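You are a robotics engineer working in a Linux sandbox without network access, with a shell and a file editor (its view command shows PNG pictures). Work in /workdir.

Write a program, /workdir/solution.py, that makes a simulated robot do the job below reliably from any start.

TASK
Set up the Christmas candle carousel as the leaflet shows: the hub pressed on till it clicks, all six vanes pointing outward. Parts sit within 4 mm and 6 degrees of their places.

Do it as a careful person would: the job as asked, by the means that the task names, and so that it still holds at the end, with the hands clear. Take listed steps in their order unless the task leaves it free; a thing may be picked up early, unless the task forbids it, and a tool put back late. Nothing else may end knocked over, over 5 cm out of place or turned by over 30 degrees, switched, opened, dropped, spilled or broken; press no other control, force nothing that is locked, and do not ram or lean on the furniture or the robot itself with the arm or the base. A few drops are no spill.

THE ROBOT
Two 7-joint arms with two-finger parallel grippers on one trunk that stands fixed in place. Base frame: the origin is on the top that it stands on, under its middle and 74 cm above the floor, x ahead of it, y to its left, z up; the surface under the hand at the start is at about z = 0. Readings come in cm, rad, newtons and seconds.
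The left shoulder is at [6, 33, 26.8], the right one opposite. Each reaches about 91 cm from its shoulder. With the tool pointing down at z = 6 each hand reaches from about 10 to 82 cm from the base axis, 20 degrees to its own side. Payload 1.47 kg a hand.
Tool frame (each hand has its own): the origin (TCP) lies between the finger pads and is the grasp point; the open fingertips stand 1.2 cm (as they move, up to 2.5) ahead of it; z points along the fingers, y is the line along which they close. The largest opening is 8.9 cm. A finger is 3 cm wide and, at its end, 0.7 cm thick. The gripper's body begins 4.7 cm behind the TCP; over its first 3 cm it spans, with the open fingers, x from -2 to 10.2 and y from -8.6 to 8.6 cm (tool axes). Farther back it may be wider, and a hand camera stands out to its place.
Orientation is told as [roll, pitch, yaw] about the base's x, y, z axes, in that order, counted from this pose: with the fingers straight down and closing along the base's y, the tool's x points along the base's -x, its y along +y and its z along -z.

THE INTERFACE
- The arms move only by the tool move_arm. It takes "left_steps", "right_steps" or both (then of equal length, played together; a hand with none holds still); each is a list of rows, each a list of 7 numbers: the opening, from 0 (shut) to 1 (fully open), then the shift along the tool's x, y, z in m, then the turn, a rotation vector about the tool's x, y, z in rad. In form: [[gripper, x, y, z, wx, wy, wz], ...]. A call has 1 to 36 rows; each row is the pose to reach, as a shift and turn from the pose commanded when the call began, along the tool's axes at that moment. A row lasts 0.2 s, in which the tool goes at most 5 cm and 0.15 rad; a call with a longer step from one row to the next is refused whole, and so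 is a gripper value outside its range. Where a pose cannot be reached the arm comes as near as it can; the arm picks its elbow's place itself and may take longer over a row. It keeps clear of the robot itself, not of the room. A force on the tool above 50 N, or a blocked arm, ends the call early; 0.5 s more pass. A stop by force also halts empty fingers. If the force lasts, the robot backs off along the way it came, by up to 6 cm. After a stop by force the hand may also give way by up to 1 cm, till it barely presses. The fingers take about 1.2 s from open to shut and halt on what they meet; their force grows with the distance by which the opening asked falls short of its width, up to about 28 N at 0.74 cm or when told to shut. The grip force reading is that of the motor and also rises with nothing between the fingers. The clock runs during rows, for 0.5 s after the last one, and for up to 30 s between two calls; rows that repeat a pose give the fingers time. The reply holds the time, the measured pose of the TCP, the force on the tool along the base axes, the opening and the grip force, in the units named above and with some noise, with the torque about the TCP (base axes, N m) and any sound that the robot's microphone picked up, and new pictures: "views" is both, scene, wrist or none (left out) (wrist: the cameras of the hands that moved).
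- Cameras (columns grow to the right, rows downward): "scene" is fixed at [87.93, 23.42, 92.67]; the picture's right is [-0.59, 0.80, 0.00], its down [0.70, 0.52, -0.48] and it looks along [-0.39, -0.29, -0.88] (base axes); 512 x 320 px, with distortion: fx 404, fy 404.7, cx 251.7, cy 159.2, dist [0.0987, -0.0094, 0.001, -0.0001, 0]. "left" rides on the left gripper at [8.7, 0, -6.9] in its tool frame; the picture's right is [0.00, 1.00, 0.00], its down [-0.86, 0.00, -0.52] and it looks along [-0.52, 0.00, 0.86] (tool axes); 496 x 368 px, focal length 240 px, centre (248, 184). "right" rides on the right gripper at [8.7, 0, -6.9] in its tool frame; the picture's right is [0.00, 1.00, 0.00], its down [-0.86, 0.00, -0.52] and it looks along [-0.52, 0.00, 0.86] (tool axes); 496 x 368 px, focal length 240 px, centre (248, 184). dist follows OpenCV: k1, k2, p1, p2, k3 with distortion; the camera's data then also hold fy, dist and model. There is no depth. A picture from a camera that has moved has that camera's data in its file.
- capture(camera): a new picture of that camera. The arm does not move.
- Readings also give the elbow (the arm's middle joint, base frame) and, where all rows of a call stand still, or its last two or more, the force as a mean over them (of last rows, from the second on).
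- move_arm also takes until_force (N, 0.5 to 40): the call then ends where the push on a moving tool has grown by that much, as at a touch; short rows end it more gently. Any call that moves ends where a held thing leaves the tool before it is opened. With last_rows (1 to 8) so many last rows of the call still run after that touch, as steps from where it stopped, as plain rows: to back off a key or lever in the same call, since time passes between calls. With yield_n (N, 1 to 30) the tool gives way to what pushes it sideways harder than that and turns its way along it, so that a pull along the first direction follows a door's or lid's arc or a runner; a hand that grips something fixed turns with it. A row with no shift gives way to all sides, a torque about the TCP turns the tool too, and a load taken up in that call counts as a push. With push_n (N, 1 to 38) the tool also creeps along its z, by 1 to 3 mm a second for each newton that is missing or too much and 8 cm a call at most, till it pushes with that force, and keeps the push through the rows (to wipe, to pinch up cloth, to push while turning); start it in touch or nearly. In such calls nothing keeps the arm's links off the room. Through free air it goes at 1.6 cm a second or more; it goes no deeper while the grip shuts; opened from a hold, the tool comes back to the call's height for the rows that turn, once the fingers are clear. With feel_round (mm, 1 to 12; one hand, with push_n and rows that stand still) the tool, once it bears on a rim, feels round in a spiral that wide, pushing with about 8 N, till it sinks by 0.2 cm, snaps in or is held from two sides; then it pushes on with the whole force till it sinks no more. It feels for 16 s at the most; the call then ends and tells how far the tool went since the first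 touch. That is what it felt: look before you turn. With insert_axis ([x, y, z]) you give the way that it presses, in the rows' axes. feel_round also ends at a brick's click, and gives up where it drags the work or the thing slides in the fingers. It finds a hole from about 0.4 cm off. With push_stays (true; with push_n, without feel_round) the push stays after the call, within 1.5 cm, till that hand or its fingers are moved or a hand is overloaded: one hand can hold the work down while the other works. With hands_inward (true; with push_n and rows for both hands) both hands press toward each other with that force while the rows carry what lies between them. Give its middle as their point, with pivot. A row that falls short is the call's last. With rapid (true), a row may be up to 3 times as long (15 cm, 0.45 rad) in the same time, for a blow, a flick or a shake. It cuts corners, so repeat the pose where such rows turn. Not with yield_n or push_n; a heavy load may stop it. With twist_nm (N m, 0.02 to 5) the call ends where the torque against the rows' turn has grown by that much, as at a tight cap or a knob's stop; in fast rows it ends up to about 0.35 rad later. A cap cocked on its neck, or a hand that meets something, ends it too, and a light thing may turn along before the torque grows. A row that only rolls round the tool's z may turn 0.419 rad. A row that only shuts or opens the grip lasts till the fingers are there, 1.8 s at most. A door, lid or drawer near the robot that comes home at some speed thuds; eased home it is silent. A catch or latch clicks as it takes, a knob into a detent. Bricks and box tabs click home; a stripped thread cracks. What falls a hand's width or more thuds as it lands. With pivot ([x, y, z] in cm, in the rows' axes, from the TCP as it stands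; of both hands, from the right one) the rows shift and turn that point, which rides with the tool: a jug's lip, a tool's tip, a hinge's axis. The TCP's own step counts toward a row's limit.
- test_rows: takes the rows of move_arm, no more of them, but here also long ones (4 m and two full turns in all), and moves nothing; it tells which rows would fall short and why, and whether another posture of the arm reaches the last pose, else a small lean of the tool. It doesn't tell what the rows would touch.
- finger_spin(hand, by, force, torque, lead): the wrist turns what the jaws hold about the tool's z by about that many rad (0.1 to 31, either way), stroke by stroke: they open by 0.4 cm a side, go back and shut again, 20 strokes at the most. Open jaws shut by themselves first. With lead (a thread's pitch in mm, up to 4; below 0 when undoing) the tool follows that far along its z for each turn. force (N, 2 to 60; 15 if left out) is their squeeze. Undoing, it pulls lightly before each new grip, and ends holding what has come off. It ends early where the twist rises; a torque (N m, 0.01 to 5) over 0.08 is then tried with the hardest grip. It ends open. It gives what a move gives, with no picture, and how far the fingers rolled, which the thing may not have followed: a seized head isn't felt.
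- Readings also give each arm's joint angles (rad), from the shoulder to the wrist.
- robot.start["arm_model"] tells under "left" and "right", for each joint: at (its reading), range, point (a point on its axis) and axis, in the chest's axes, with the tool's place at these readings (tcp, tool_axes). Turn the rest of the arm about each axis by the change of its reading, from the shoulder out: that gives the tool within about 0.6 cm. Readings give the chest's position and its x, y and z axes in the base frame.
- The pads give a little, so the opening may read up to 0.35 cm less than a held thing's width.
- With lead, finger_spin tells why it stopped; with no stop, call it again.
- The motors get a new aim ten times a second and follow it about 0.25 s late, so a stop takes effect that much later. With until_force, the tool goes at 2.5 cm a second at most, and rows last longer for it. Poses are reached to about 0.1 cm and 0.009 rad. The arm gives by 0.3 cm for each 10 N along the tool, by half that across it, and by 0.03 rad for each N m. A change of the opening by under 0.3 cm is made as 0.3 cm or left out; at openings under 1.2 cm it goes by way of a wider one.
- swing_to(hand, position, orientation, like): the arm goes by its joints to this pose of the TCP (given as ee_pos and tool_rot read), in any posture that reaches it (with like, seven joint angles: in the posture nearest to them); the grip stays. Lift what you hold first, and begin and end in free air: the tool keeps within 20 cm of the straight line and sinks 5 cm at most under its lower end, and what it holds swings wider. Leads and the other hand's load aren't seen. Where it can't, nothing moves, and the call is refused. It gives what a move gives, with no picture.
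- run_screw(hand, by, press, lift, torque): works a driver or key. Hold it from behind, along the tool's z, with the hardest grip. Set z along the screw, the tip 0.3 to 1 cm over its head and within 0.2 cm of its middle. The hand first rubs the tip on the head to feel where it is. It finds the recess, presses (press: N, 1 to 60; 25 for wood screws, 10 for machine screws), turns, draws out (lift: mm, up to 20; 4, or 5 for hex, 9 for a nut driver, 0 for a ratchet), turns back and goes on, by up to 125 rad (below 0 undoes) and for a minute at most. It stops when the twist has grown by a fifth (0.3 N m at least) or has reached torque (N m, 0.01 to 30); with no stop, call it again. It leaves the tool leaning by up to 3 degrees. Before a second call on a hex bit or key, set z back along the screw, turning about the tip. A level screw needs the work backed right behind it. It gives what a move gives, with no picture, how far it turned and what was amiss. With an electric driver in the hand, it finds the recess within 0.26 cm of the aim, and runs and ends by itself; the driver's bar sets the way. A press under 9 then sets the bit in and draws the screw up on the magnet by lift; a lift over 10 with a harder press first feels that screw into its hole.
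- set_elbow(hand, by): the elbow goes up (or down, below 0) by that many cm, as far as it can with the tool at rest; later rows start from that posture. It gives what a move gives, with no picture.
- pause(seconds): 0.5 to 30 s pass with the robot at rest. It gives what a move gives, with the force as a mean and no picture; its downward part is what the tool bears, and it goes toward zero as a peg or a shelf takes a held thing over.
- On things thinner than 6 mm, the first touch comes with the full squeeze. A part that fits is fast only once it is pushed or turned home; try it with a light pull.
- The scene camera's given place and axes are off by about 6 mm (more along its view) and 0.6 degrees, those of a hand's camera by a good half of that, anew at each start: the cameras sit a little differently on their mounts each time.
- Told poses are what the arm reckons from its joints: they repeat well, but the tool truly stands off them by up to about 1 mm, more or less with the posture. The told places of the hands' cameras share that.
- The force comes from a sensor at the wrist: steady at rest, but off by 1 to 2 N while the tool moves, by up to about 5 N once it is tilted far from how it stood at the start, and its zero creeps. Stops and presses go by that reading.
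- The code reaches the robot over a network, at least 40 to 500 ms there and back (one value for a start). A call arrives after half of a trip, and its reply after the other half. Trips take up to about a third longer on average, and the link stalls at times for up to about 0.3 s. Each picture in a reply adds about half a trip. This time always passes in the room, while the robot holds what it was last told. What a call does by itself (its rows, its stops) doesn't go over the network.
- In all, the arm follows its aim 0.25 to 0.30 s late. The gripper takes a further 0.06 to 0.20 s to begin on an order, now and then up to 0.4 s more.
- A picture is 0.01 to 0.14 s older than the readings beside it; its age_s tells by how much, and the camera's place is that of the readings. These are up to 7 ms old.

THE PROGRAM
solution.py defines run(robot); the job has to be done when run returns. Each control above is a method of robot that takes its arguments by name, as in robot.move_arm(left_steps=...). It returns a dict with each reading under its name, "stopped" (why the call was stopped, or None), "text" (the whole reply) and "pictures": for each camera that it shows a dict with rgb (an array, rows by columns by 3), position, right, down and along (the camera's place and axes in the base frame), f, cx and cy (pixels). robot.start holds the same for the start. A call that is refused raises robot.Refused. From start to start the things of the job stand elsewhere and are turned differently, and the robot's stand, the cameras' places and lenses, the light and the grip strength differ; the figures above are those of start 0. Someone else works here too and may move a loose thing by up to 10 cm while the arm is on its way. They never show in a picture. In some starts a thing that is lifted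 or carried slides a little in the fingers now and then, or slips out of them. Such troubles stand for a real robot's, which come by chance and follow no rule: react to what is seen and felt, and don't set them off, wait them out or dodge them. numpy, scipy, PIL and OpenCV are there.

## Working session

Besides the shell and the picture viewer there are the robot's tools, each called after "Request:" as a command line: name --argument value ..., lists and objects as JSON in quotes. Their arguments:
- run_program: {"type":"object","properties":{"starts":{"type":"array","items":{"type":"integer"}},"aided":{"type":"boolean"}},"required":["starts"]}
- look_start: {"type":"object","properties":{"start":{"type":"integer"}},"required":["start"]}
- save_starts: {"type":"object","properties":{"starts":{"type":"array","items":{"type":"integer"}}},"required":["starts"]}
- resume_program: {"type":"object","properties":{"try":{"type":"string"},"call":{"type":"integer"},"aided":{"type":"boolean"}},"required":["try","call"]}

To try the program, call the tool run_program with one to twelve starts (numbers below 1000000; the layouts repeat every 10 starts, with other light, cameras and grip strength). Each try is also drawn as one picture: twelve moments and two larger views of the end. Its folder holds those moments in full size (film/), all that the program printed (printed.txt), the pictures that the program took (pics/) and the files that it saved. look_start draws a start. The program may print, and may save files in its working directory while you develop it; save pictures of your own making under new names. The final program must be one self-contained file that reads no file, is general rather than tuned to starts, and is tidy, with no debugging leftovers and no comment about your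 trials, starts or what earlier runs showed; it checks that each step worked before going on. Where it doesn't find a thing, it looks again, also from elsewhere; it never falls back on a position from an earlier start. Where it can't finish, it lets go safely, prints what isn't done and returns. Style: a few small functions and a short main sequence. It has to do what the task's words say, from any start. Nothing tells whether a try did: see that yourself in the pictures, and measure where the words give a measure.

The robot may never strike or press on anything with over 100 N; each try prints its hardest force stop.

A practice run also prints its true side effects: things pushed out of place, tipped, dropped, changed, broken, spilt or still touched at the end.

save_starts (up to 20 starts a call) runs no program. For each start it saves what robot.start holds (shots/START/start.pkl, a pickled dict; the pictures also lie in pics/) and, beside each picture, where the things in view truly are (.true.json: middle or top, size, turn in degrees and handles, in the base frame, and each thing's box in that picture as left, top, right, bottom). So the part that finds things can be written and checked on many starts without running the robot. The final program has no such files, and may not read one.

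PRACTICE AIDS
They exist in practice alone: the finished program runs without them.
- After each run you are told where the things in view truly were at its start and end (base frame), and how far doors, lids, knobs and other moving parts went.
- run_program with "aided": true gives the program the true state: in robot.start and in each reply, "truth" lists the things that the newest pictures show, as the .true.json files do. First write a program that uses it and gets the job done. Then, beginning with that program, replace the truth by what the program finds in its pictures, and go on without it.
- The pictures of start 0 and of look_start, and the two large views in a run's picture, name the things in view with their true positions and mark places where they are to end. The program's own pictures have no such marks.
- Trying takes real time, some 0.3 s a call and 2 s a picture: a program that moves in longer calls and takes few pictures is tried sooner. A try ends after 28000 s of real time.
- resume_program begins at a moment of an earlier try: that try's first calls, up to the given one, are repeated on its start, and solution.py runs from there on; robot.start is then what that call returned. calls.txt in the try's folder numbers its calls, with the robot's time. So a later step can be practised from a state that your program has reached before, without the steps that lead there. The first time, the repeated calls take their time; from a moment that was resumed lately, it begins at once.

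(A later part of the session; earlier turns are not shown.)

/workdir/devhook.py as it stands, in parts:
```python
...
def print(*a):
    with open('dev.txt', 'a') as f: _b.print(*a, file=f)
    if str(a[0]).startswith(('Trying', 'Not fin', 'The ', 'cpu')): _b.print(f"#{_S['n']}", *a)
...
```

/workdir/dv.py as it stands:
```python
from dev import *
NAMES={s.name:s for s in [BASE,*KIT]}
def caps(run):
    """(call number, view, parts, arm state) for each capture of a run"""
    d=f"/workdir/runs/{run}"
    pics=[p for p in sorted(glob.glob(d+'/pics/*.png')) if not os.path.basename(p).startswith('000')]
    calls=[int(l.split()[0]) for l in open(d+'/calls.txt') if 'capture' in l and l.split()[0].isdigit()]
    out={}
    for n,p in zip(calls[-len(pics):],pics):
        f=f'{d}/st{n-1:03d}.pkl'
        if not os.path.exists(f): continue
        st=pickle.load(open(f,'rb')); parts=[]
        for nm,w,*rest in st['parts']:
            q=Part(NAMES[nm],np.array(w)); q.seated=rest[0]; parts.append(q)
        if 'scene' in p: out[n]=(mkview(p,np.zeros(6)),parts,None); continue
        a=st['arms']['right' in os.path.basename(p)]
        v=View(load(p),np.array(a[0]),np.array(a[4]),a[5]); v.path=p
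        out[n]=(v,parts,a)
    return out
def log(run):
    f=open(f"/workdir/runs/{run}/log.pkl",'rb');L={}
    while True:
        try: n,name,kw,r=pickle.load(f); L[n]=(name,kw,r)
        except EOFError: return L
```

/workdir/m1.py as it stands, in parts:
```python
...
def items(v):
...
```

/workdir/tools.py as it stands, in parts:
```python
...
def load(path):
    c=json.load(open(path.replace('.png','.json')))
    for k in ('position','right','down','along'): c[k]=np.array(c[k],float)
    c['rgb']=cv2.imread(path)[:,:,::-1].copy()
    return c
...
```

View /workdir/runs/019_start4086/film.png

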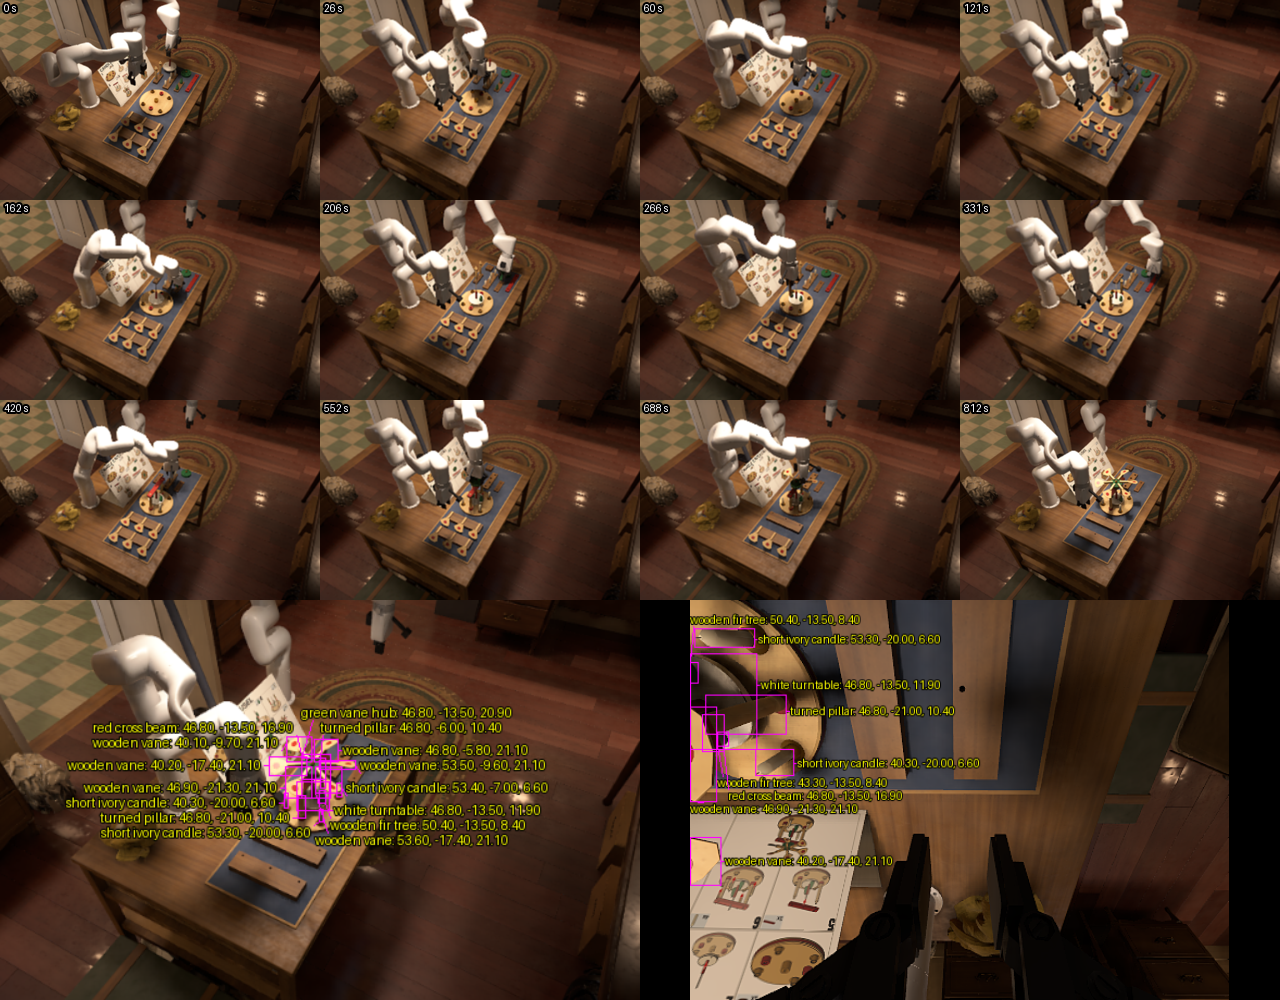

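```bash
cd /workdir; cmp solution.py runs/019_start4086/solution.py && echo same; tail -12 runs/019_start4086/calls.txt; grep -c set_elbow runs/019_start*/calls.txt; cat devhook.py; cat mkresume.py; cat resume.py | head -40
```

```text
same
292 782.2 s move_arm
293 784.1 s move_arm
294 786.7 s move_arm
295 791.2 s move_arm
296 792.6 s move_arm
297 792.9 s capture
298 795.4 s move_arm
299 801.1 s move_arm
300 802.9 s move_arm
301 805.4 s move_arm
302 805.8 s capture
303 811.6 s move_arm
runs/019_start1054/calls.txt:3
runs/019_start123452/calls.txt:5
runs/019_start2061/calls.txt:7
runs/019_start3079/calls.txt:4
runs/019_start4086/calls.txt:4
runs/019_start5097/calls.txt:5
runs/019_start60108/calls.txt:7
runs/019_start654325/calls.txt:5
runs/019_start70119/calls.txt:3
runs/019_start80123/calls.txt:5
runs/019_start90131/calls.txt:5
runs/019_start987650/calls.txt:7


# ---- development logging
import time as _time, pickle as _pickle
np.set_printoptions(precision=2, suppress=True, linewidth=200)
import builtins as _b
def print(*a):
    with open('dev.txt', 'a') as f: _b.print(*a, file=f)
    if str(a[0]).startswith(('Trying', 'Not fin', 'The ', 'cpu')): _b.print(f"#{_S['n']}", *a)
_S = {'n': 0, 'truth': [], 'bench': None}
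def _p(w): return f"{w[:3,3]} yaw{np.degrees(yaw_of(w)):.1f} tilt{np.degrees(w[:2,2]).round(1)}"
def _true(shape, w):
    c = apply(w, (5.13 if shape is VANE else 0, 0, shape.height / 2))
    T = [t for t in _S['truth'] if shape.name in t['name']]
    if not T: return ''
    t = min(T, key=lambda t: np.linalg.norm(c - t['centre']))
    return f" TRUE-est {t['centre'] - c} yaw{t['yaw']} tilt{t['tilt']}"
def _dump():
    b = _S['bench']
    if b and b.base:
        st = dict(parts=[(p.shape.name, p.pose.tolist(), p.seated, [b.parts.index(c) for c in p.carried]) for p in b.parts], grips=[None if p.grip is None else p.grip.tolist() for p in b.parts], origins=[p.origin.tolist() for p in b.parts],
                  arms=[(a.mount.tolist(), a.opening, b.parts.index(a.load) if a.load in b.parts else None, None if a.hold is None else a.hold.tolist(), a.pose.tolist(), a.gap) for a in b.arms])
        _pickle.dump(st, open(f"st{_S['n']:03d}.pkl", 'wb'))
class _Rob:
    def __init__(s, r): s._r = r; s.start = r.start; s.Refused = r.Refused
    def __getattr__(s, name):
        def call(**kw):
            if name == 'capture': _dump()
            r = getattr(s._r, name)(**kw); _S['n'] += 1
            if r.get('truth'): _S['truth'] = r['truth']['things'] if isinstance(r['truth'], dict) else r['truth']
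            side = 'left' if 'left_steps' in kw else 'right' if 'right_steps' in kw else None
            extra = [l for l in r['text'].split('\n') if not l.startswith(('left_', 'right_', 'time', 'chest', 'taken', 'left j', 'right j', 'pictures', 'truth'))]
            opts = {k: v for k, v in kw.items() if not k.endswith('steps') and k != 'insert_axis'}
            with open('log.pkl','ab') as f: _pickle.dump((_S['n'],name,kw,{k:v for k,v in r.items() if k not in('pictures',)}),f)
            if name == 'set_elbow': print(f"   #{_S['n']} t{r['time']:.0f} ELBOW {kw} {r[kw['hand']+'_ee_pos']} el{r[kw['hand']+'_elbow']} J{r[kw['hand']+'_joint angles']}", ' | '.join(extra)[:200])
            if side and (opts or extra or _S.get('all')):
                print(f"   #{_S['n']} t{r['time']:.0f} {side[0]} {opts} {r[side+'_ee_pos']} F{r[side+'_contact_force']} g{r[side+'_finger_gap']} el{r[side+'_elbow']} j7 {r[side+'_joint angles'][6]}",
                      ' | '.join(extra).replace('the force on the tool changed by as much as was asked; the commanded pose now lies on the row\'s line, as far along as the tool got', 'touch')[:420])
            return r
        return call
_measure = Bench.measure
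def _m(self, part, views, spreads, **o):
    w, sh = _measure(self, part, views, spreads, **o)
    d = inv(part.pose) @ w
    print(f"  #{_S['n']} fit {part.shape.name} {_p(w)} moved{d[:3,3]} {np.degrees(turn_of(d)).round(1)} share {sh:.2f}" + _true(part.shape, w))
    return w, sh
Bench.measure = _m
def _wrap(name, before=None, after=None):
    f = globals()[name]
    def g(*a, **k):
        if before: before(*a, **k)
        r = f(*a, **k)
        if after: after(r, *a, **k)
        return r
    globals()[name] = g
_wrap('calibrate', after=lambda r, b, a: print('calib', a.side, (a.mount * [1, 1, 1, 57.3, 57.3, 57.3]), _p(b.base.pose)))
_wrap('survey', after=lambda r, b, v: print('survey', [(p.shape.name[:3], *p.pose[:2, 3].round(2).tolist()) for p in b.parts]))
_wrap('pick', before=lambda b, a, p: (_dump(), print(f"PICK #{_S['n']} {p.shape.name} {a.side} {_p(p.pose)}")))
_wrap('check_hold', after=lambda r, b, a, v: print(f"  hold #{_S['n']} {(a.hold @ a.load.grip)[:3,3]} {np.degrees(turn_of(a.hold @ a.load.grip)).round(1)}" + _true(a.load.shape, a.load.pose)))
_wrap('relocate', after=lambda r, b, p: print(f"  relocated #{_S['n']} {p.shape.name} {_p(p.pose)}" + _true(p.shape, p.pose)))
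_wrap('release', before=lambda a: print(f"  release #{_S['n']} at {_p(a.load.pose)}"))
_wrap('in_place', after=lambda r, b, a, p, g: print(f"  inplace {r} {p.shape.name} off{(inv(g) @ p.pose)[:3,3]} {np.degrees(turn_of(inv(g) @ p.pose)).round(1)}"))
_init = Bench.__init__
def _i(self, robot): _init(self, robot); _S['bench'] = self
Bench.__init__ = _i
_run = run
def run(robot):
    _run(_Rob(robot)); print('cpu', _time.process_time())
import sys,pickle,glob
run,n=sys.argv[1],int(sys.argv[2])
st=pickle.load(open(glob.glob(f'/workdir/runs/{run}*/st{n:03d}.pkl')[0],'rb'))
open('/workdir/resume.py','w').write(f'''
_ST={st!r}
_S['n']={n}
def _restore(robot):
    b=Bench(robot); names={{s.name:s for s in [BASE,*KIT]}}
    for nm,w,seated,_ in _ST['parts']:
        p=Part(names[nm],np.array(w)); p.seated=seated; b.parts.append(p)
    b.base=b.parts[0]
    for p,q in zip(b.parts,_ST['parts']): p.carried=[b.parts[i] for i in q[3]]
    for a,(m,op,load,hold,_,_) in zip(b.arms,_ST['arms']):
        a.mount[:]=m; a.opening=op
        if load is not None: a.load,a.hold=b.parts[load],np.array(hold)
    return b
_install=install
def install(bench,shape,host,seat):
    for p in bench.parts:
        if p.seated and p.shape is shape and np.linalg.norm((p.pose-host.pose@seat)[:2,3])<1: return p
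    return _install(bench,shape,host,seat)
def run(robot):
    if 'arm_model' not in robot.start:
        robot.start['arm_model']={{s:{{'point':[[6,y,0]]}} for s,y in (('left',33),('right',-33))}}
    b=_restore(_Rob(robot))
    try: _main(b)
    except Trouble as t: print('Not finished',t)
_main=assemble
''')

_ST={'parts': [('base', [[0.9999991110784867, 0.001007799364896376, -0.0008730307412436804, 51.92467279355591], [-0.0010070564879343753, 0.9999991308693145, 0.0008509393904750371, -13.538829409988555], [0.0008738875586431594, -0.0008500594427845715, 0.999999256859463, 0.9990239169658098], [0.0, 0.0, 0.0, 1.0]], False, [1, 5, 4, 6, 7, 8, 9, 10]), ('turntable', [[-0.9987230499733604, 0.050219458998878246, -0.005502307676472997, 51.93835210405207], [-0.05022957267558309, -0.9987362250087105, 0.0017154836574953133, -13.554005433707912], [-0.005409203336436264, 0.0019896716339119986, 0.9999833907250928, 3.137066507286675], [0.0, 0.0, 0.0, 1.0]], True, [3, 2]), ('tree', [[-0.9989057012065545, 0.045691933271282834, -0.009982350974275094, 55.52715031476955], [-0.045634806269624295, -0.9989408980342463, -0.005877643343043208, -13.39830335191426], [-0.010240339534158264, -0.005415668792198169, 0.9999329007377237, 5.37491015244662], [0.0, 0.0, 0.0, 1.0]], True, []), ('tree', [[0.9985546839920812, -0.05335808569264242, -0.006438770743709114, 48.33906063586061], [0.053388587396093416, 0.9985629295875041, 0.004662015601783402, -13.869849608678134], [0.006180761548800152, -0.004999034390578899, 0.9999684034217471, 5.499855675019817], [0.0, 0.0, 0.0, 1.0]], True, []), ('pillar', [[-0.005136812437874688, 0.9999856592527283, 0.0015147431670756468, 51.896452396202115], [-0.9999788171819868, -0.005142820535451331, 0.003989559406112632, -6.0500742268837175], [0.003997292245115035, -0.0014942174621678348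, 0.9999908944429858, 3.1321430900553286], [0.0, 0.0, 0.0, 1.0]], True, []), ('pillar', [[0.004484463658929306, -0.9999899302749247, -0.0001701012656815186, 51.91602870504042], [0.9999828164620428, 0.00448507390174893, -0.003775035461636333, -21.098554451061915], [0.003775760364814452, -0.00015316933340108916, 0.9999928600609219, 3.1814989155913613], [0.0, 0.0, 0.0, 1.0]], True, []), ('beam', [[0.00010525980232020863, -0.9999999725731819, 0.00020922239132838166, 51.9487273272528], [0.99999784553186, 0.00010482582940629858, -0.0020731481335642095, -13.544331284349887], [0.0020731261447936486, 0.00020944015972812529, 0.9999978291390476, 16.244072823231754], [0.0, 0.0, 0.0, 1.0]], True, [11]), ('candle', [[-0.9999993578306976, 7.37168603496716e-05, -0.001130886385077629, 58.39007336374599], [-7.780949139015094e-05, -0.9999934471345886, 0.003619341592826832, -20.02614463467691], [-0.0011306121680325794, 0.0036194272622912106, 0.9999928107053665, 2.9338086897338798], [0.0, 0.0, 0.0, 1.0]], True, []), ('candle', [[0.999993826728589, -0.0013957084547861745, -0.0032246709322309524, 45.44762238278749], [0.0014105583118602073, 0.9999883910232764, 0.004607400994997426, -20.10080543972221], [0.003218202908577899, -0.004611921138647057, 0.9999841865516927, 3.059029467954953], [0.0, 0.0, 0.0, 1.0]], True, []), ('candle', [[-0.9999734561278891, -0.0012885031885522644, 0.007171248090628471, 58.44478262688088], [0.0012929268028393126, -0.9999989767431494, 0.0006122523468121084, -6.998885359581168], [0.00717045186349859, 0.0006215079941302988, 0.9999740988385084, 2.983412941142867], [0.0, 0.0, 0.0, 1.0]], True, []), ('candle', [[0.9999944010532638, 0.003323497634926661, -0.0003901609848235646, 45.409893094092226], [-0.0033231047074410405, 0.9999939750075774, 0.0010034558529300787, -7.077620527526972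], [0.0003934936172604421, -0.0010021536888288793, 0.9999994204252107, 3.0007188238671225], [0.0, 0.0, 0.0, 1.0]], True, []), ('hub', [[0.0018715744319375179, -0.9999516352699641, -0.009655274727798473, 52.11723941838824], [0.999917139297814, 0.0017483630926187113, 0.012753735334084026, -13.851495119383912], [-0.012736237577134475, -0.0096783442499177, 0.9998720507669762, 15.439555487072015], [0.0, 0.0, 0.0, 1.0]], True, []), ('vane', [[0.0023846560081624206, 0.9999971567038192, 0.0, 63.32621569437262], [-0.9999971567038192, 0.0023846560081624206, 0.0, -43.036728794736035], [0.0, 0.0, 0.9999999999999999, 2.3], [0.0, 0.0, 0.0, 1.0]], False, []), ('vane', [[-0.0035323027800797553, 0.9999937613990748, 0.0, 43.29309752989326], [-0.9999937613990748, -0.0035323027800797553, 0.0, -43.006184295711236], [0.0, 0.0, 1.0, 2.3], [0.0, 0.0, 0.0, 1.0]], False, []), ('vane', [[-0.0052319124435357, 0.9999863134524307, 0.0, 43.38819540902998], [-0.9999863134524307, -0.0052319124435357, 0.0, -29.984814142445018], [0.0, 0.0, 1.0, 2.3], [0.0, 0.0, 0.0, 1.0]], False, []), ('vane', [[0.0007224334688479443, 0.9999997390449075, 0.0, 63.35895862770666], [-0.9999997390449075, 0.0007224334688479443, 0.0, -30.003367671352397], [0.0, 0.0, 0.9999999999999999, 2.3], [0.0, 0.0, 0.0, 1.0]], False, []), ('vane', [[-0.008950241403174668, 0.9999599457872425, 0.0, 53.43549824559491], [-0.9999599457872425, -0.008950241403174668, 0.0, -29.979786701239163], [0.0, 0.0, 0.9999999999999999, 2.3], [0.0, 0.0, 0.0, 1.0]], False, []), ('vane', [[-0.008788122677428229, 0.9999613837042941, 0.0, 53.37927876021034], [-0.9999613837042941, -0.008788122677428229, 0.0, -43.01416167038551], [0.0, 0.0, 1.0, 2.3], [0.0, 0.0, 0.0, 1.0]], False, [])], 'arms': [([0.15997064503279604, -0.17262009847149906, 0.16409637919562073, 0.0006684353509590288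, 0.0049636441633779055, -0.0038663883703690207], 1.0, None, [[-0.999991578210526, -8.71025052821775e-05, -0.004103159901212186, -0.007270473987672332], [-9.182103051316087e-05, 0.9999993347651539, 0.0011497991769275446, -0.05992549477127085], [0.004103057021258358, 0.001150166249931428, -0.9999909209791246, 2.644623334576167], [0.0, 0.0, 0.0, 1.0]], [[0.9999855464893285, 0.003572601219063244, 0.00401787667413885, 43.83], [0.003592617120177508, -0.9999811183861708, -0.004985576533470064, 42.9], [0.003999989333341866, 0.004999939166912707, -0.9999795001367081, 29.92], [0.0, 0.0, 0.0, 1.0]], 8.88), ([0.0755188239788807, 0.6316058655681092, -0.09620471756363604, -0.0017534418227348977, -0.007528668802105702, 0.0011127090447109913], 0.33707865168539325, None, [[-0.9782397606866934, -2.419032043705199e-05, -0.2074776374129743, 0.9098111827232032], [0.0013013884621625984, 0.9999796059320497, -0.006252528132958469, -0.05737492439918945], [0.2074735573505978, -0.00638648062795811, -0.9782197789175383, 6.184115290410887], [0.0, 0.0, 0.0, 1.0]], [[0.9999810465337448, 0.0035776298762145, 0.0050107023206351735, 43.99], [0.003592600953326179, -0.9999891003488323, -0.0029820130656864666, -42.95], [0.00499997916669271, 0.0029999580001364005, -0.9999830000856669, 29.97], [0.0, 0.0, 0.0, 1.0]], 2.97)]}
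_S['n']=268
def _restore(robot):
    b=Bench(robot); names={s.name:s for s in [BASE,*KIT]}
    for nm,w,seated,_ in _ST['parts']:
        p=Part(names[nm],np.array(w)); p.seated=seated; b.parts.append(p)
    b.base=b.parts[0]
    for p,q in zip(b.parts,_ST['parts']): p.carried=[b.parts[i] for i in q[3]]
    for a,(m,op,load,hold,_,_) in zip(b.arms,_ST['arms']):
        a.mount[:]=m; a.opening=op
        if load is not None: a.load,a.hold=b.parts[load],np.array(hold)
    return b
_install=install
def install(bench,shape,host,seat):
    for p in bench.parts:
        if p.seated and p.shape is shape and np.linalg.norm((p.pose-host.pose@seat)[:2,3])<1: return p
    return _install(bench,shape,host,seat)
def run(robot):
    if 'arm_model' not in robot.start:
        robot.start['arm_model']={s:{'point':[[6,y,0]]} for s,y in (('left',33),('right',-33))}
    b=_restore(_Rob(robot))
    try: _main(b)
    except Trouble as t: print('Not finished',t)
_main=assemble
```

```bash
cd /workdir && python3 - <<'EOF'
import cv2,glob,numpy as np
ims=[]
for s in ('019_start4086','019_start1054'):
    fs=sorted(glob.glob(f'runs/{s}/film/*.png'))
    r=[]
    for f in (fs[3],fs[-1]):
        im=cv2.imread(f); print(f,im.shape)
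        h,w=im.shape[:2]
        im=im[0:int(h*.62),int(w*.08):int(w*.62)]
        im=np.clip((im/255.)**(1/1.4)*255,0,255).astype(np.uint8)
        r.append(cv2.resize(im,(700,500),interpolation=cv2.INTER_CUBIC))
    ims.append(np.hstack(r))
cv2.imwrite('v/end4086.png',np.vstack(ims))
EOF
cat t_leaf.py; cat t_joint2.py
cp solution.py solution_019.py
cat > solution.py <<'EOF'
def run(robot):
    s = robot.start
    for k in s:
        if k not in ("pictures", "text", "arm_model", "truth"):
            print(k, s[k])
    r = robot.pause(seconds=1)
    print(r["text"])
    for c in ("scene", "left", "right"):
        robot.capture(camera=c)
EOF
```

```text
runs/019_start4086/film/03_121s.png (400, 640, 3)
runs/019_start4086/film/11_812s.png (400, 640, 3)
runs/019_start1054/film/03_115s.png (400, 640, 3)
runs/019_start1054/film/11_746s.png (400, 640, 3)
from dv import *
C=caps('010_start0')
V=[C[n][0] for n in (4,6,8,10,12,14,17,19,21,23,25,27)]+[mkview('shots/0/pics/000_scene.png',np.zeros(6))]
def leaf(v):
    x0,y0,yaw,W,L,t,z0=v
    return np.array([apply(upright((x0,y0,z0),yaw),(-l*np.sin(t),w,l*np.cos(t))) for w,l in((-W/2,0),(W/2,0),(W/2,L),(-W/2,L))])
ims=[]
v0=np.array([29,-5.5,0,43,33,.35,0.2])
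for v in V:
    im=np.clip((v.picture['rgb'][:,:,::-1]/255.)**(1/1.3)*255,0,255).astype(np.uint8).copy()
    Q=leaf(v0);P=np.vstack([np.linspace(a,b,40) for a,b in zip(Q,np.roll(Q,-1,0))]);P=P[apply(inv(v.camera()),P)[:,2]>3]
    for u in v.project(P): cv2.circle(im,tuple(u.astype(int).tolist()),1,(0,255,0),-1)
    ims.append(cv2.resize(im,(496,368)))
cv2.imwrite('v/a.png',np.vstack([np.hstack([ims[i] for i in r]) for r in((1,4,5),(7,10,12))]))
from scipy.optimize import minimize
def score(v,views,blur):
    tot=0;Q=leaf(v)
    for vw in views:
        for a,b in zip(Q,np.roll(Q,-1,0)):
            P=np.linspace(a,b,50);ok=(apply(inv(vw.camera()),P)[:,2]>3)&vw.shows(P)
            if ok.sum()<2: continue
            uv=vw.project(P[ok]);d=uv[-1]-uv[0];n=np.array([d[1],-d[0]])/np.linalg.norm(d)
            if n@(vw.project(Q.mean(0)[None])[0]-uv.mean(0))<0:n=-n
            L=np.log(vw.rgb[...,2]+5)
            tot+=np.clip(np.mean([sample(L,uv+k*n)-sample(L,uv-k*n) for k in np.linspace(.5,blur,4)],0),0,.8).sum()
    return tot
v=v0.copy();sc=np.array([1,1,.02,1,1,.03,0])
for blur in(10,5,2.5): 
    r=minimize(lambda d:-score(v+d*sc,[V[i] for i in(1,3,4,5,7,9,10,12)],blur),np.zeros(7),method='Powell',options=dict(xtol=.02,ftol=1e-3));v=v+r.x*sc;print(v,leaf(v)[2:].round(1).tolist())
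for i in list(range(10))+[11,15,19,21,25]:
    vw=[mkview(f'shots/{i}/pics/000_{s}.png',np.zeros(6)) for s in('scene','left','right')]
    best=max((score(v+(dx,dy,0,0,0,0,0),vw,5),dx,dy) for dx in np.arange(-4,8,1) for dy in np.arange(-14,8,1))
    w=v+(best[1],best[2],0,0,0,0,0);s2=np.array([1,1,.02,0,1,0,0])
    r=minimize(lambda d:-score(w+d*s2,vw,3),np.zeros(7),method='Powell',options=dict(xtol=.02,ftol=1e-3));w=w+r.x*s2
    print(i,round(-r.fun),w.round(2),leaf(w)[2:].round(1).tolist())
from dv import *
np.set_printoptions(precision=2,suppress=True,linewidth=200)
for d in sorted(glob.glob('runs/017*')):
    run=os.path.basename(d)
    try: L=log(run)
    except Exception: continue
    o=[]
    for s in ('left','right'):
        N=[n for n in L if s+'_joint angles' in L[n][2]]
        J=np.array([L[n][2][s+'_joint angles'] for n in N])
        o.append(f"{s[0]} J1[{J[:,0].min():.1f},{J[:,0].max():.1f}] J2min{J[:,1].min():.1f} J3[{J[:,2].min():.1f},{J[:,2].max():.1f}]#{N[np.abs(J[:,2]).argmax()]} first{J[0,:3]} last{J[-1,:3]}")
    print(run,*o, 'OOR' if any('out of reach' in r['text'] for _,_,r in L.values()) else '')
```

View /workdir/v/end4086.png

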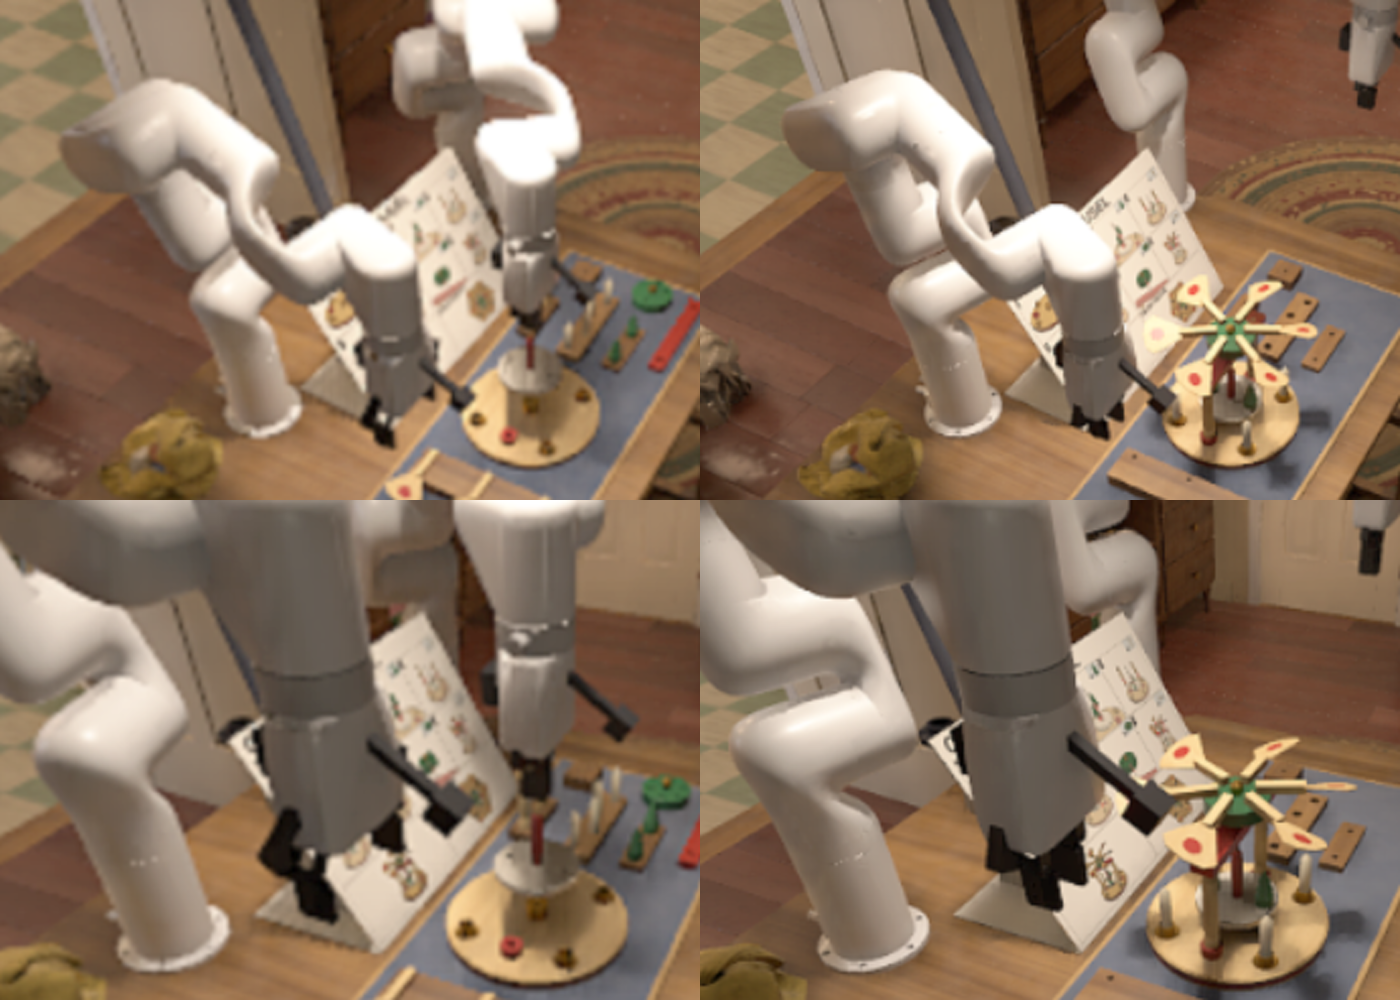

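Request:
resume_program --try "019_start4086" --call 303 --aided true

```text
start 4086: the program ran to its end; ended at 815 s after 4 calls; force stops 0; side effects: carousel leaflet is still touched; picture: runs/020_start4086/film.png
truly, at the start (base frame, cm): white turntable middle [39.3, 21.7, 10.0], turned 90.0 degrees; wooden fir tree middle [53.8, 4.5, 4.3], turned 90.0 degrees; wooden fir tree middle [53.8, 11.5, 4.3], turned 90.0 degrees; turned pillar middle [36.8, 4.5, 8.7], turned 90.0 degrees; turned pillar middle [36.8, 11.0, 8.7], turned 90.0 degrees; red cross beam middle [60.8, 15.5, 1.7], turned 90.0 degrees; short ivory candle middle [45.3, 3.0, 4.6], turned 90.0 degrees; short ivory candle middle [46.5, 7.5, 4.6], turned 90.0 degrees; short ivory candle middle [45.3, 12.0, 4.6], turned 90.0 degrees; short ivory candle middle [46.5, 16.5, 4.6], turned 90.0 degrees; wooden vane middle [58.3, -35.1, 4.0], turned -90.0 degrees; wooden vane middle [48.3, -35.1, 4.0], turned -90.0 degrees; wooden vane middle [38.3, -35.1, 4.0], turned -90.0 degrees; wooden vane middle [58.3, -48.1, 4.0], turned -90.0 degrees; wooden vane middle [48.3, -48.1, 4.0], turned -90.0 degrees; wooden vane middle [38.3, -48.1, 4.0], turned -90.0 degrees
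truly, at the end (base frame, cm): white turntable middle [46.8, -13.5, 11.9], turned 90.0 degrees; wooden fir tree middle [50.4, -13.5, 8.4], turned 180.0 degrees; wooden fir tree middle [43.3, -13.5, 8.4], turned -180.0 degrees; turned pillar middle [46.8, -21.0, 10.4], turned -31.0 degrees; turned pillar middle [46.8, -6.0, 10.4], turned 120.0 degrees; red cross beam middle [46.8, -13.5, 16.9], turned 90.0 degrees; short ivory candle middle [53.3, -20.0, 6.6], turned -1.0 degrees; short ivory candle middle [53.4, -7.0, 6.6], turned 150.0 degrees; short ivory candle middle [40.3, -20.0, 6.6], turned 60.0 degrees; wooden vane middle [53.5, -9.6, 21.1], turned 30.0 degrees; wooden vane middle [46.8, -5.8, 21.1], turned 90.0 degrees; wooden vane middle [40.1, -9.7, 21.1], turned 150.0 degrees; wooden vane middle [53.6, -17.4, 21.1], turned -30.0 degrees; wooden vane middle [40.2, -17.4, 21.1], turned -150.0 degrees; wooden vane middle [46.9, -21.3, 21.1], turned -90.0 degrees; green vane hub middle [46.8, -13.5, 20.9], turned 30.0 degrees
stopped None
time 811.6
left_ee_pos [43.83, 42.86, 30.15]
left_tool_rot [-0.005, 0.003, 3.142]
left_contact_force [0.3, -0.3, -0.4]
left_wrist_torque [0.07, 0.05, 0.0]
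left_finger_gap 0.0
left_grip_force 21.9
left_joint angles [0.033, -0.312, -0.248, 2.138, -0.082, 1.304, -0.182]
left_elbow [1.9, 34.4, 56.29]
right_ee_pos [44.01, -42.93, 29.99]
right_tool_rot [-0.007, -0.002, 3.14]
right_contact_force [0.6, -0.3, -0.2]
right_wrist_torque [0.02, 0.09, -0.01]
right_finger_gap 2.81
right_grip_force 0.0
right_joint angles [-0.344, -0.29, 0.073, 2.129, 0.028, 1.306, -0.278]
right_elbow [3.0, -31.51, 56.41]
right joints allow a turn about the tool's z of [3.491, -2.793]
chest position [-0.01, 0.0, 26.79]
chest axes [[1.0, 0.0, 0.0], [0.0, 1.0, 0.0], [0.0, 0.0, 1.0]]
time: 813.5
left_ee_pos: [43.83, 42.86, 30.15]
left_tool_rot: [-0.005, 0.003, 3.142]
left_contact_force: [0.3, -0.2, -0.3]
left_mean force: [0.21, -0.24, -0.33]
left_wrist_torque: [0.03, 0.04, 0.0]
left_finger_gap: 0.0
left_grip_force: 22.5
left_joint angles: [0.033, -0.312, -0.248, 2.138, -0.082, 1.304, -0.182]
left_elbow: [1.9, 34.4, 56.29]
right_ee_pos: [44.01, -42.9, 29.98]
right_tool_rot: [-0.007, -0.002, 3.142]
right_contact_force: [0.8, -0.4, -0.1]
right_mean force: [0.67, -0.28, -0.2]
right_wrist_torque: [0.04, 0.12, -0.01]
right_finger_gap: 2.81
right_grip_force: 0.0
right_joint angles: [-0.342, -0.29, 0.073, 2.129, 0.028, 1.306, -0.279]
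right_elbow: [3.0, -31.51, 56.41]
chest position: [-0.01, 0.0, 26.79]
chest axes: [[1.0, 0.0, 0.0], [0.0, 1.0, 0.0], [0.0, 0.0, 1.0]]
```

```bash
cd /workdir && cp solution_019.py solution.py; python3 t_joint2.py; python3 - <<'EOF'
import pickle,numpy as np
s=pickle.load(open('shots/0/start.pkl','rb'))
m=s['arm_model']['right']
for k,v in m.items(): print(k,np.round(v,2).tolist() if not isinstance(v,str) else v)
EOF
cat dv.py
```

```text
017_start1 l J1[-0.2,0.9] J2min-0.3 J3[-0.4,0.6]#69 first[0.11 0.11 0.42] last[ 0.09 -0.3  -0.3 ] r J1[-0.4,0.6] J2min-0.5 J3[-0.3,0.6]#94 first[ 0.64 -0.48 -0.3 ] last[-0.35 -0.29  0.08] OOR
017_start20 l J1[0.0,1.2] J2min-0.4 J3[-0.7,0.7]#16 first[ 0.61 -0.17  0.08] last[ 0.22 -0.33 -0.41] r J1[-0.4,1.0] J2min-0.4 J3[-0.6,0.6]#1 first[ 1.04 -0.39 -0.64] last[-0.36 -0.3   0.09] OOR
017_start27 l J1[0.1,1.4] J2min-0.5 J3[-0.8,0.6]#9 first[ 1.04 -0.36 -0.38] last[ 0.26 -0.32 -0.44] r J1[-0.3,0.5] J2min-0.6 J3[-0.3,0.8]#126 first[ 0.51 -0.57 -0.25] last[-0.28 -0.29  0.02] OOR
017_start28 l J1[0.1,1.3] J2min-0.6 J3[-0.7,0.6]#335 first[ 0.7  -0.19 -0.23] last[ 0.48 -0.37 -0.62] r J1[-0.3,0.7] J2min-0.5 J3[-0.5,0.6]#174 first[ 0.66 -0.48 -0.47] last[-0.25 -0.29 -0.01] OOR
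017_start3 l J1[-0.1,1.2] J2min-0.4 J3[-0.6,0.7]#69 first[ 0.39 -0.03  0.08] last[ 0.06 -0.3  -0.27] r J1[-0.3,0.6] J2min-0.5 J3[-0.5,0.6]#80 first[ 0.43 -0.47 -0.41] last[-0.34 -0.29  0.08] OOR
017_start37 l J1[0.1,1.4] J2min-0.4 J3[-0.7,0.6]#8 first[ 0.84 -0.27 -0.17] last[ 0.37 -0.35 -0.53] r J1[-0.3,0.8] J2min-0.4 J3[-0.5,0.6]#97 first[ 0.81 -0.43 -0.54] last[-0.34 -0.3   0.07] OOR
017_start38 l J1[-0.3,1.1] J2min-0.4 J3[-0.6,0.8]#70 first[0.31 0.04 0.21] last[ 0.03 -0.29 -0.24] r J1[-0.3,0.6] J2min-0.4 J3[-0.3,0.8]#81 first[ 0.57 -0.42 -0.24] last[-0.34 -0.29  0.07] OOR
017_start39 l J1[-0.2,1.1] J2min-0.4 J3[-0.6,0.6]#6 first[ 1.06 -0.37 -0.38] last[-0.03 -0.29 -0.19] r J1[-0.4,0.7] J2min-0.5 J3[-0.3,0.6]#94 first[ 0.68 -0.54 -0.34] last[-0.34 -0.3   0.07] OOR
017_start40 l J1[0.1,1.2] J2min-0.4 J3[-0.7,0.6]#16 first[ 0.47 -0.09  0.04] last[ 0.25 -0.33 -0.44] r J1[-0.2,0.8] J2min-0.6 J3[-0.4,0.7]#81 first[ 0.72 -0.56 -0.37] last[-0.25 -0.29 -0.01] OOR
017_start41 l J1[-0.2,1.2] J2min-0.3 J3[-0.8,0.6]#8 first[ 0.85 -0.28 -0.19] last[ 0.04 -0.29 -0.26] r J1[-0.5,1.0] J2min-0.5 J3[-0.7,0.5]#28 first[ 0.96 -0.48 -0.54] last[-0.39 -0.3   0.12] OOR
017_start6 l J1[-0.1,1.3] J2min-0.4 J3[-0.6,0.5]#8 first[ 0.7  -0.21 -0.02] last[ 0.07 -0.3  -0.28] r J1[-0.3,0.6] J2min-0.4 J3[-0.3,0.8]#80 first[ 0.61 -0.45 -0.27] last[-0.34 -0.29  0.07] OOR
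017_start9 l J1[-0.2,1.3] J2min-0.3 J3[-0.8,0.6]#9 first[ 1.05 -0.33 -0.36] last[ 0.11 -0.29 -0.32] r J1[-0.4,0.5] J2min-0.5 J3[-0.1,0.8]#96 first[ 0.33 -0.55 -0.11] last[-0.35 -0.29  0.08] OOR
at [1.2, -0.67, -0.83, 2.33, -0.49, 1.33, -2.52]
range [[-3.05, 3.05], [-2.02, 2.06], [-3.05, 3.05], [-0.05, 3.16], [-3.05, 3.05], [-1.66, 3.11], [-3.05, 3.05]]
point [[6.0, -33.0, 0.0], [6.0, -33.0, 0.0], [-0.55, -49.92, 23.01], [4.07, -48.73, 25.2], [34.65, -31.53, 23.83], [34.65, -31.53, 23.83], [40.85, -27.13, 14.13]]
axis [[0.0, 0.0, 1.0], [-0.93, 0.36, 0.0], [-0.22, -0.58, 0.79], [-0.42, 0.78, 0.46], [0.79, 0.56, -0.23], [-0.58, 0.82, 0.0], [-0.0, 0.0, -1.0]]
from dev import *
NAMES={s.name:s for s in [BASE,*KIT]}
def caps(run):
    """(call number, view, parts, arm state) for each capture of a run"""
    d=f"/workdir/runs/{run}"
    pics=[p for p in sorted(glob.glob(d+'/pics/*.png')) if not os.path.basename(p).startswith('000')]
    calls=[int(l.split()[0]) for l in open(d+'/calls.txt') if 'capture' in l and l.split()[0].isdigit()]
    out={}
    for n,p in zip(calls[-len(pics):],pics):
        f=f'{d}/st{n-1:03d}.pkl'
        if not os.path.exists(f): continue
        st=pickle.load(open(f,'rb')); parts=[]
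        for nm,w,*rest in st['parts']:
            q=Part(NAMES[nm],np.array(w)); q.seated=rest[0]; parts.append(q)
        if 'scene' in p: out[n]=(mkview(p,np.zeros(6)),parts,None); continue
        a=st['arms']['right' in os.path.basename(p)]
        v=View(load(p),np.array(a[0]),np.array(a[4]),a[5]); v.path=p
        out[n]=(v,parts,a)
    return out
def log(run):
    f=open(f"/workdir/runs/{run}/log.pkl",'rb');L={}
    while True:
        try: n,name,kw,r=pickle.load(f); L[n]=(name,kw,r)
        except EOFError: return LTraceback (most recent call last):
  File "<stdin>", line 4, in <module>
    return _wrapfunc(a, 'round', decimals=decimals, out=out)
    return _wrapit(obj, method, *args, **kwds)
    result = getattr(arr, method)(*args, **kwds)
numpy._core._exceptions._UFuncOutputCastingError: Cannot cast ufunc 'multiply' output from dtype('float64') to dtype('bool') with casting rule 'same_kind'
```

```bash
cd /workdir; cmp solution.py solution_019.py && echo restored; timeout 550 python3 t_leaf.py 2>&1 | cut -c1-200; ls shots | tr '\n' ' '; ls runs/020_start4086/pics
```

```text
restored
[30.103 -5.3   -0.034 42.168  8.629  0.499  0.2  ] [[26.7, 15.9, 7.8], [25.3, -26.2, 7.8]]
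[30.265 -5.372 -0.037 42.375  8.48   0.51   0.2  ] [[26.9, 16.0, 7.6], [25.3, -26.4, 7.6]]
[30.314 -5.466 -0.038 42.363  8.46   0.511  0.2  ] [[27.0, 15.9, 7.6], [25.4, -26.5, 7.6]]
0 144 [30.53 -5.57 -0.03 42.36  9.49  0.51  0.2 ] [[26.6, 15.8, 8.5], [25.2, -26.6, 8.5]]
1 215 [ 33.11 -19.77  -0.04  42.36   8.63   0.51   0.2 ] [[29.8, 1.6, 7.7], [27.9, -40.7, 7.7]]
2 158 [29.6  -3.18  0.05 42.36  5.39  0.51  0.2 ] [[25.9, 17.8, 4.9], [28.1, -24.5, 4.9]]
3 115 [31.11 -3.43 -0.02 42.36  9.91  0.51  0.2 ] [[26.6, 17.8, 8.8], [25.9, -24.5, 8.8]]
4 146 [30.23 -4.41 -0.03 42.36  3.77  0.51  0.2 ] [[29.0, 16.8, 3.5], [27.7, -25.5, 3.5]]
5 155 [31.34 -8.97 -0.   42.36  9.74  0.51  0.2 ] [[26.7, 12.2, 8.7], [26.5, -30.1, 8.7]]
6 156 [28.92 -4.83 -0.05 42.36 14.02  0.51  0.2 ] [[23.2, 16.7, 12.4], [21.0, -25.6, 12.4]]
7 118 [26.86 -5.36  0.02 42.36  8.99  0.51  0.2 ] [[22.0, 15.7, 8.0], [22.9, -26.6, 8.0]]
8 143 [31.95 -3.21 -0.01 42.36  9.98  0.51  0.2 ] [[27.4, 18.0, 8.9], [26.8, -24.3, 8.9]]
9 253 [ 34.13 -14.76   0.02  42.36  10.3    0.51   0.2 ] [[28.8, 6.3, 9.2], [29.4, -36.0, 9.2]]
11 221 [ 33.67 -19.8   -0.04  42.36   1.92   0.51   0.2 ] [[33.6, 1.4, 1.9], [31.9, -40.9, 1.9]]
15 140 [30.98 -9.28 -0.01 42.36  9.21  0.51  0.2 ] [[26.6, 11.9, 8.2], [26.3, -30.4, 8.2]]
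19 157 [ 32.99 -15.26  -0.02  42.36   7.26   0.51   0.2 ] [[29.9, 6.0, 6.5], [29.0, -36.4, 6.5]]
21 144 [ 32.25 -18.11  -0.04  42.36   9.91   0.51   0.2 ] [[28.2, 3.3, 8.8], [26.6, -39.1, 8.8]]
25 178 [30.53 -9.65 -0.03 42.36  9.45  0.51  0.2 ] [[26.6, 11.7, 8.4], [25.2, -30.7, 8.4]]
0 1 10 11 12 13 14 15 16 17 18 19 2 20 21 22 23 24 25 26 27 28 29 3 4 5 6 7 8 9 351_scene.json
351_scene.png
352_left.json
352_left.png
353_right.json
353_right.png
```

```bash
cd /workdir && cat tools.py | head -50; python3 - <<'EOF'
import cv2,numpy as np
ims=[]
for p in ('runs/020_start4086/pics/351_scene.png','shots/6/pics/000_scene.png','shots/16/pics/000_scene.png','shots/26/pics/000_scene.png','shots/1/pics/000_scene.png','shots/7/pics/000_scene.png'):
    im=cv2.imread(p); im=np.clip((im/255.)**(1/1.3)*255,0,255).astype(np.uint8); cv2.putText(im,p.split('/')[1],(5,310),0,.6,(0,255,255),2); ims.append(im)
cv2.imwrite('v/a.png',np.vstack([np.hstack(ims[:3]),np.hstack(ims[3:])]))
EOF
```

```text
import json, cv2, numpy as np, pickle, glob, os
def load(path):
    c=json.load(open(path.replace('.png','.json')))
    for k in ('position','right','down','along'): c[k]=np.array(c[k],float)
    c['rgb']=cv2.imread(path)[:,:,::-1].copy()
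    return c
def K(c): return np.array([[c['f'],0,c['cx']],[0,c.get('fy',c['f']),c['cy']],[0,0,1.]])
def ray(c,uv):
    n=cv2.undistortPoints(np.array(uv,float).reshape(-1,1,2),K(c),np.array(c.get('dist',[0]*5),float)).reshape(-1,2)
    return n[:,:1]*c['right']+n[:,1:]*c['down']+c['along']
def onz(c,uv,z):
    d=ray(c,uv); return c['position']+d*((z-c['position'][2])/d[:,2:])
def proj(c,P):
    P=np.array(P,float).reshape(-1,3)-c['position']
    Q=P@np.array([c['right'],c['down'],c['along']]).T
    return cv2.projectPoints(Q,np.zeros(3),np.zeros(3),K(c),np.array(c.get('dist',[0]*5),float))[0].reshape(-1,2)
def tri(obs):
    A=np.zeros((3,3));b=np.zeros(3)
    for c,uv in obs:
        d=ray(c,uv)[0];d/=np.linalg.norm(d);M=np.eye(3)-np.outer(d,d);A+=M;b+=M@c['position']
    return np.linalg.solve(A,b)
def sheet(paths,out,cols=3,scale=1,crop=None):
    ims=[]
    for p in paths:
        im=cv2.imread(p) if isinstance(p,str) else p
        if crop: im=im[crop[1]:crop[3],crop[0]:crop[2]]
        im=cv2.resize(im,None,fx=scale,fy=scale,interpolation=cv2.INTER_CUBIC)
        if isinstance(p,str): cv2.putText(im,os.path.basename(p)[:-4],(4,14),0,0.5,(0,255,255),1)
        ims.append(im)
    h=max(i.shape[0] for i in ims);w=max(i.shape[1] for i in ims)
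    ims=[np.pad(i,((0,h-i.shape[0]),(0,w-i.shape[1]),(0,0))) for i in ims]
    while len(ims)%cols: ims.append(ims[0]*0)
    cv2.imwrite(out,np.vstack([np.hstack(ims[i:i+cols]) for i in range(0,len(ims),cols)]))
```

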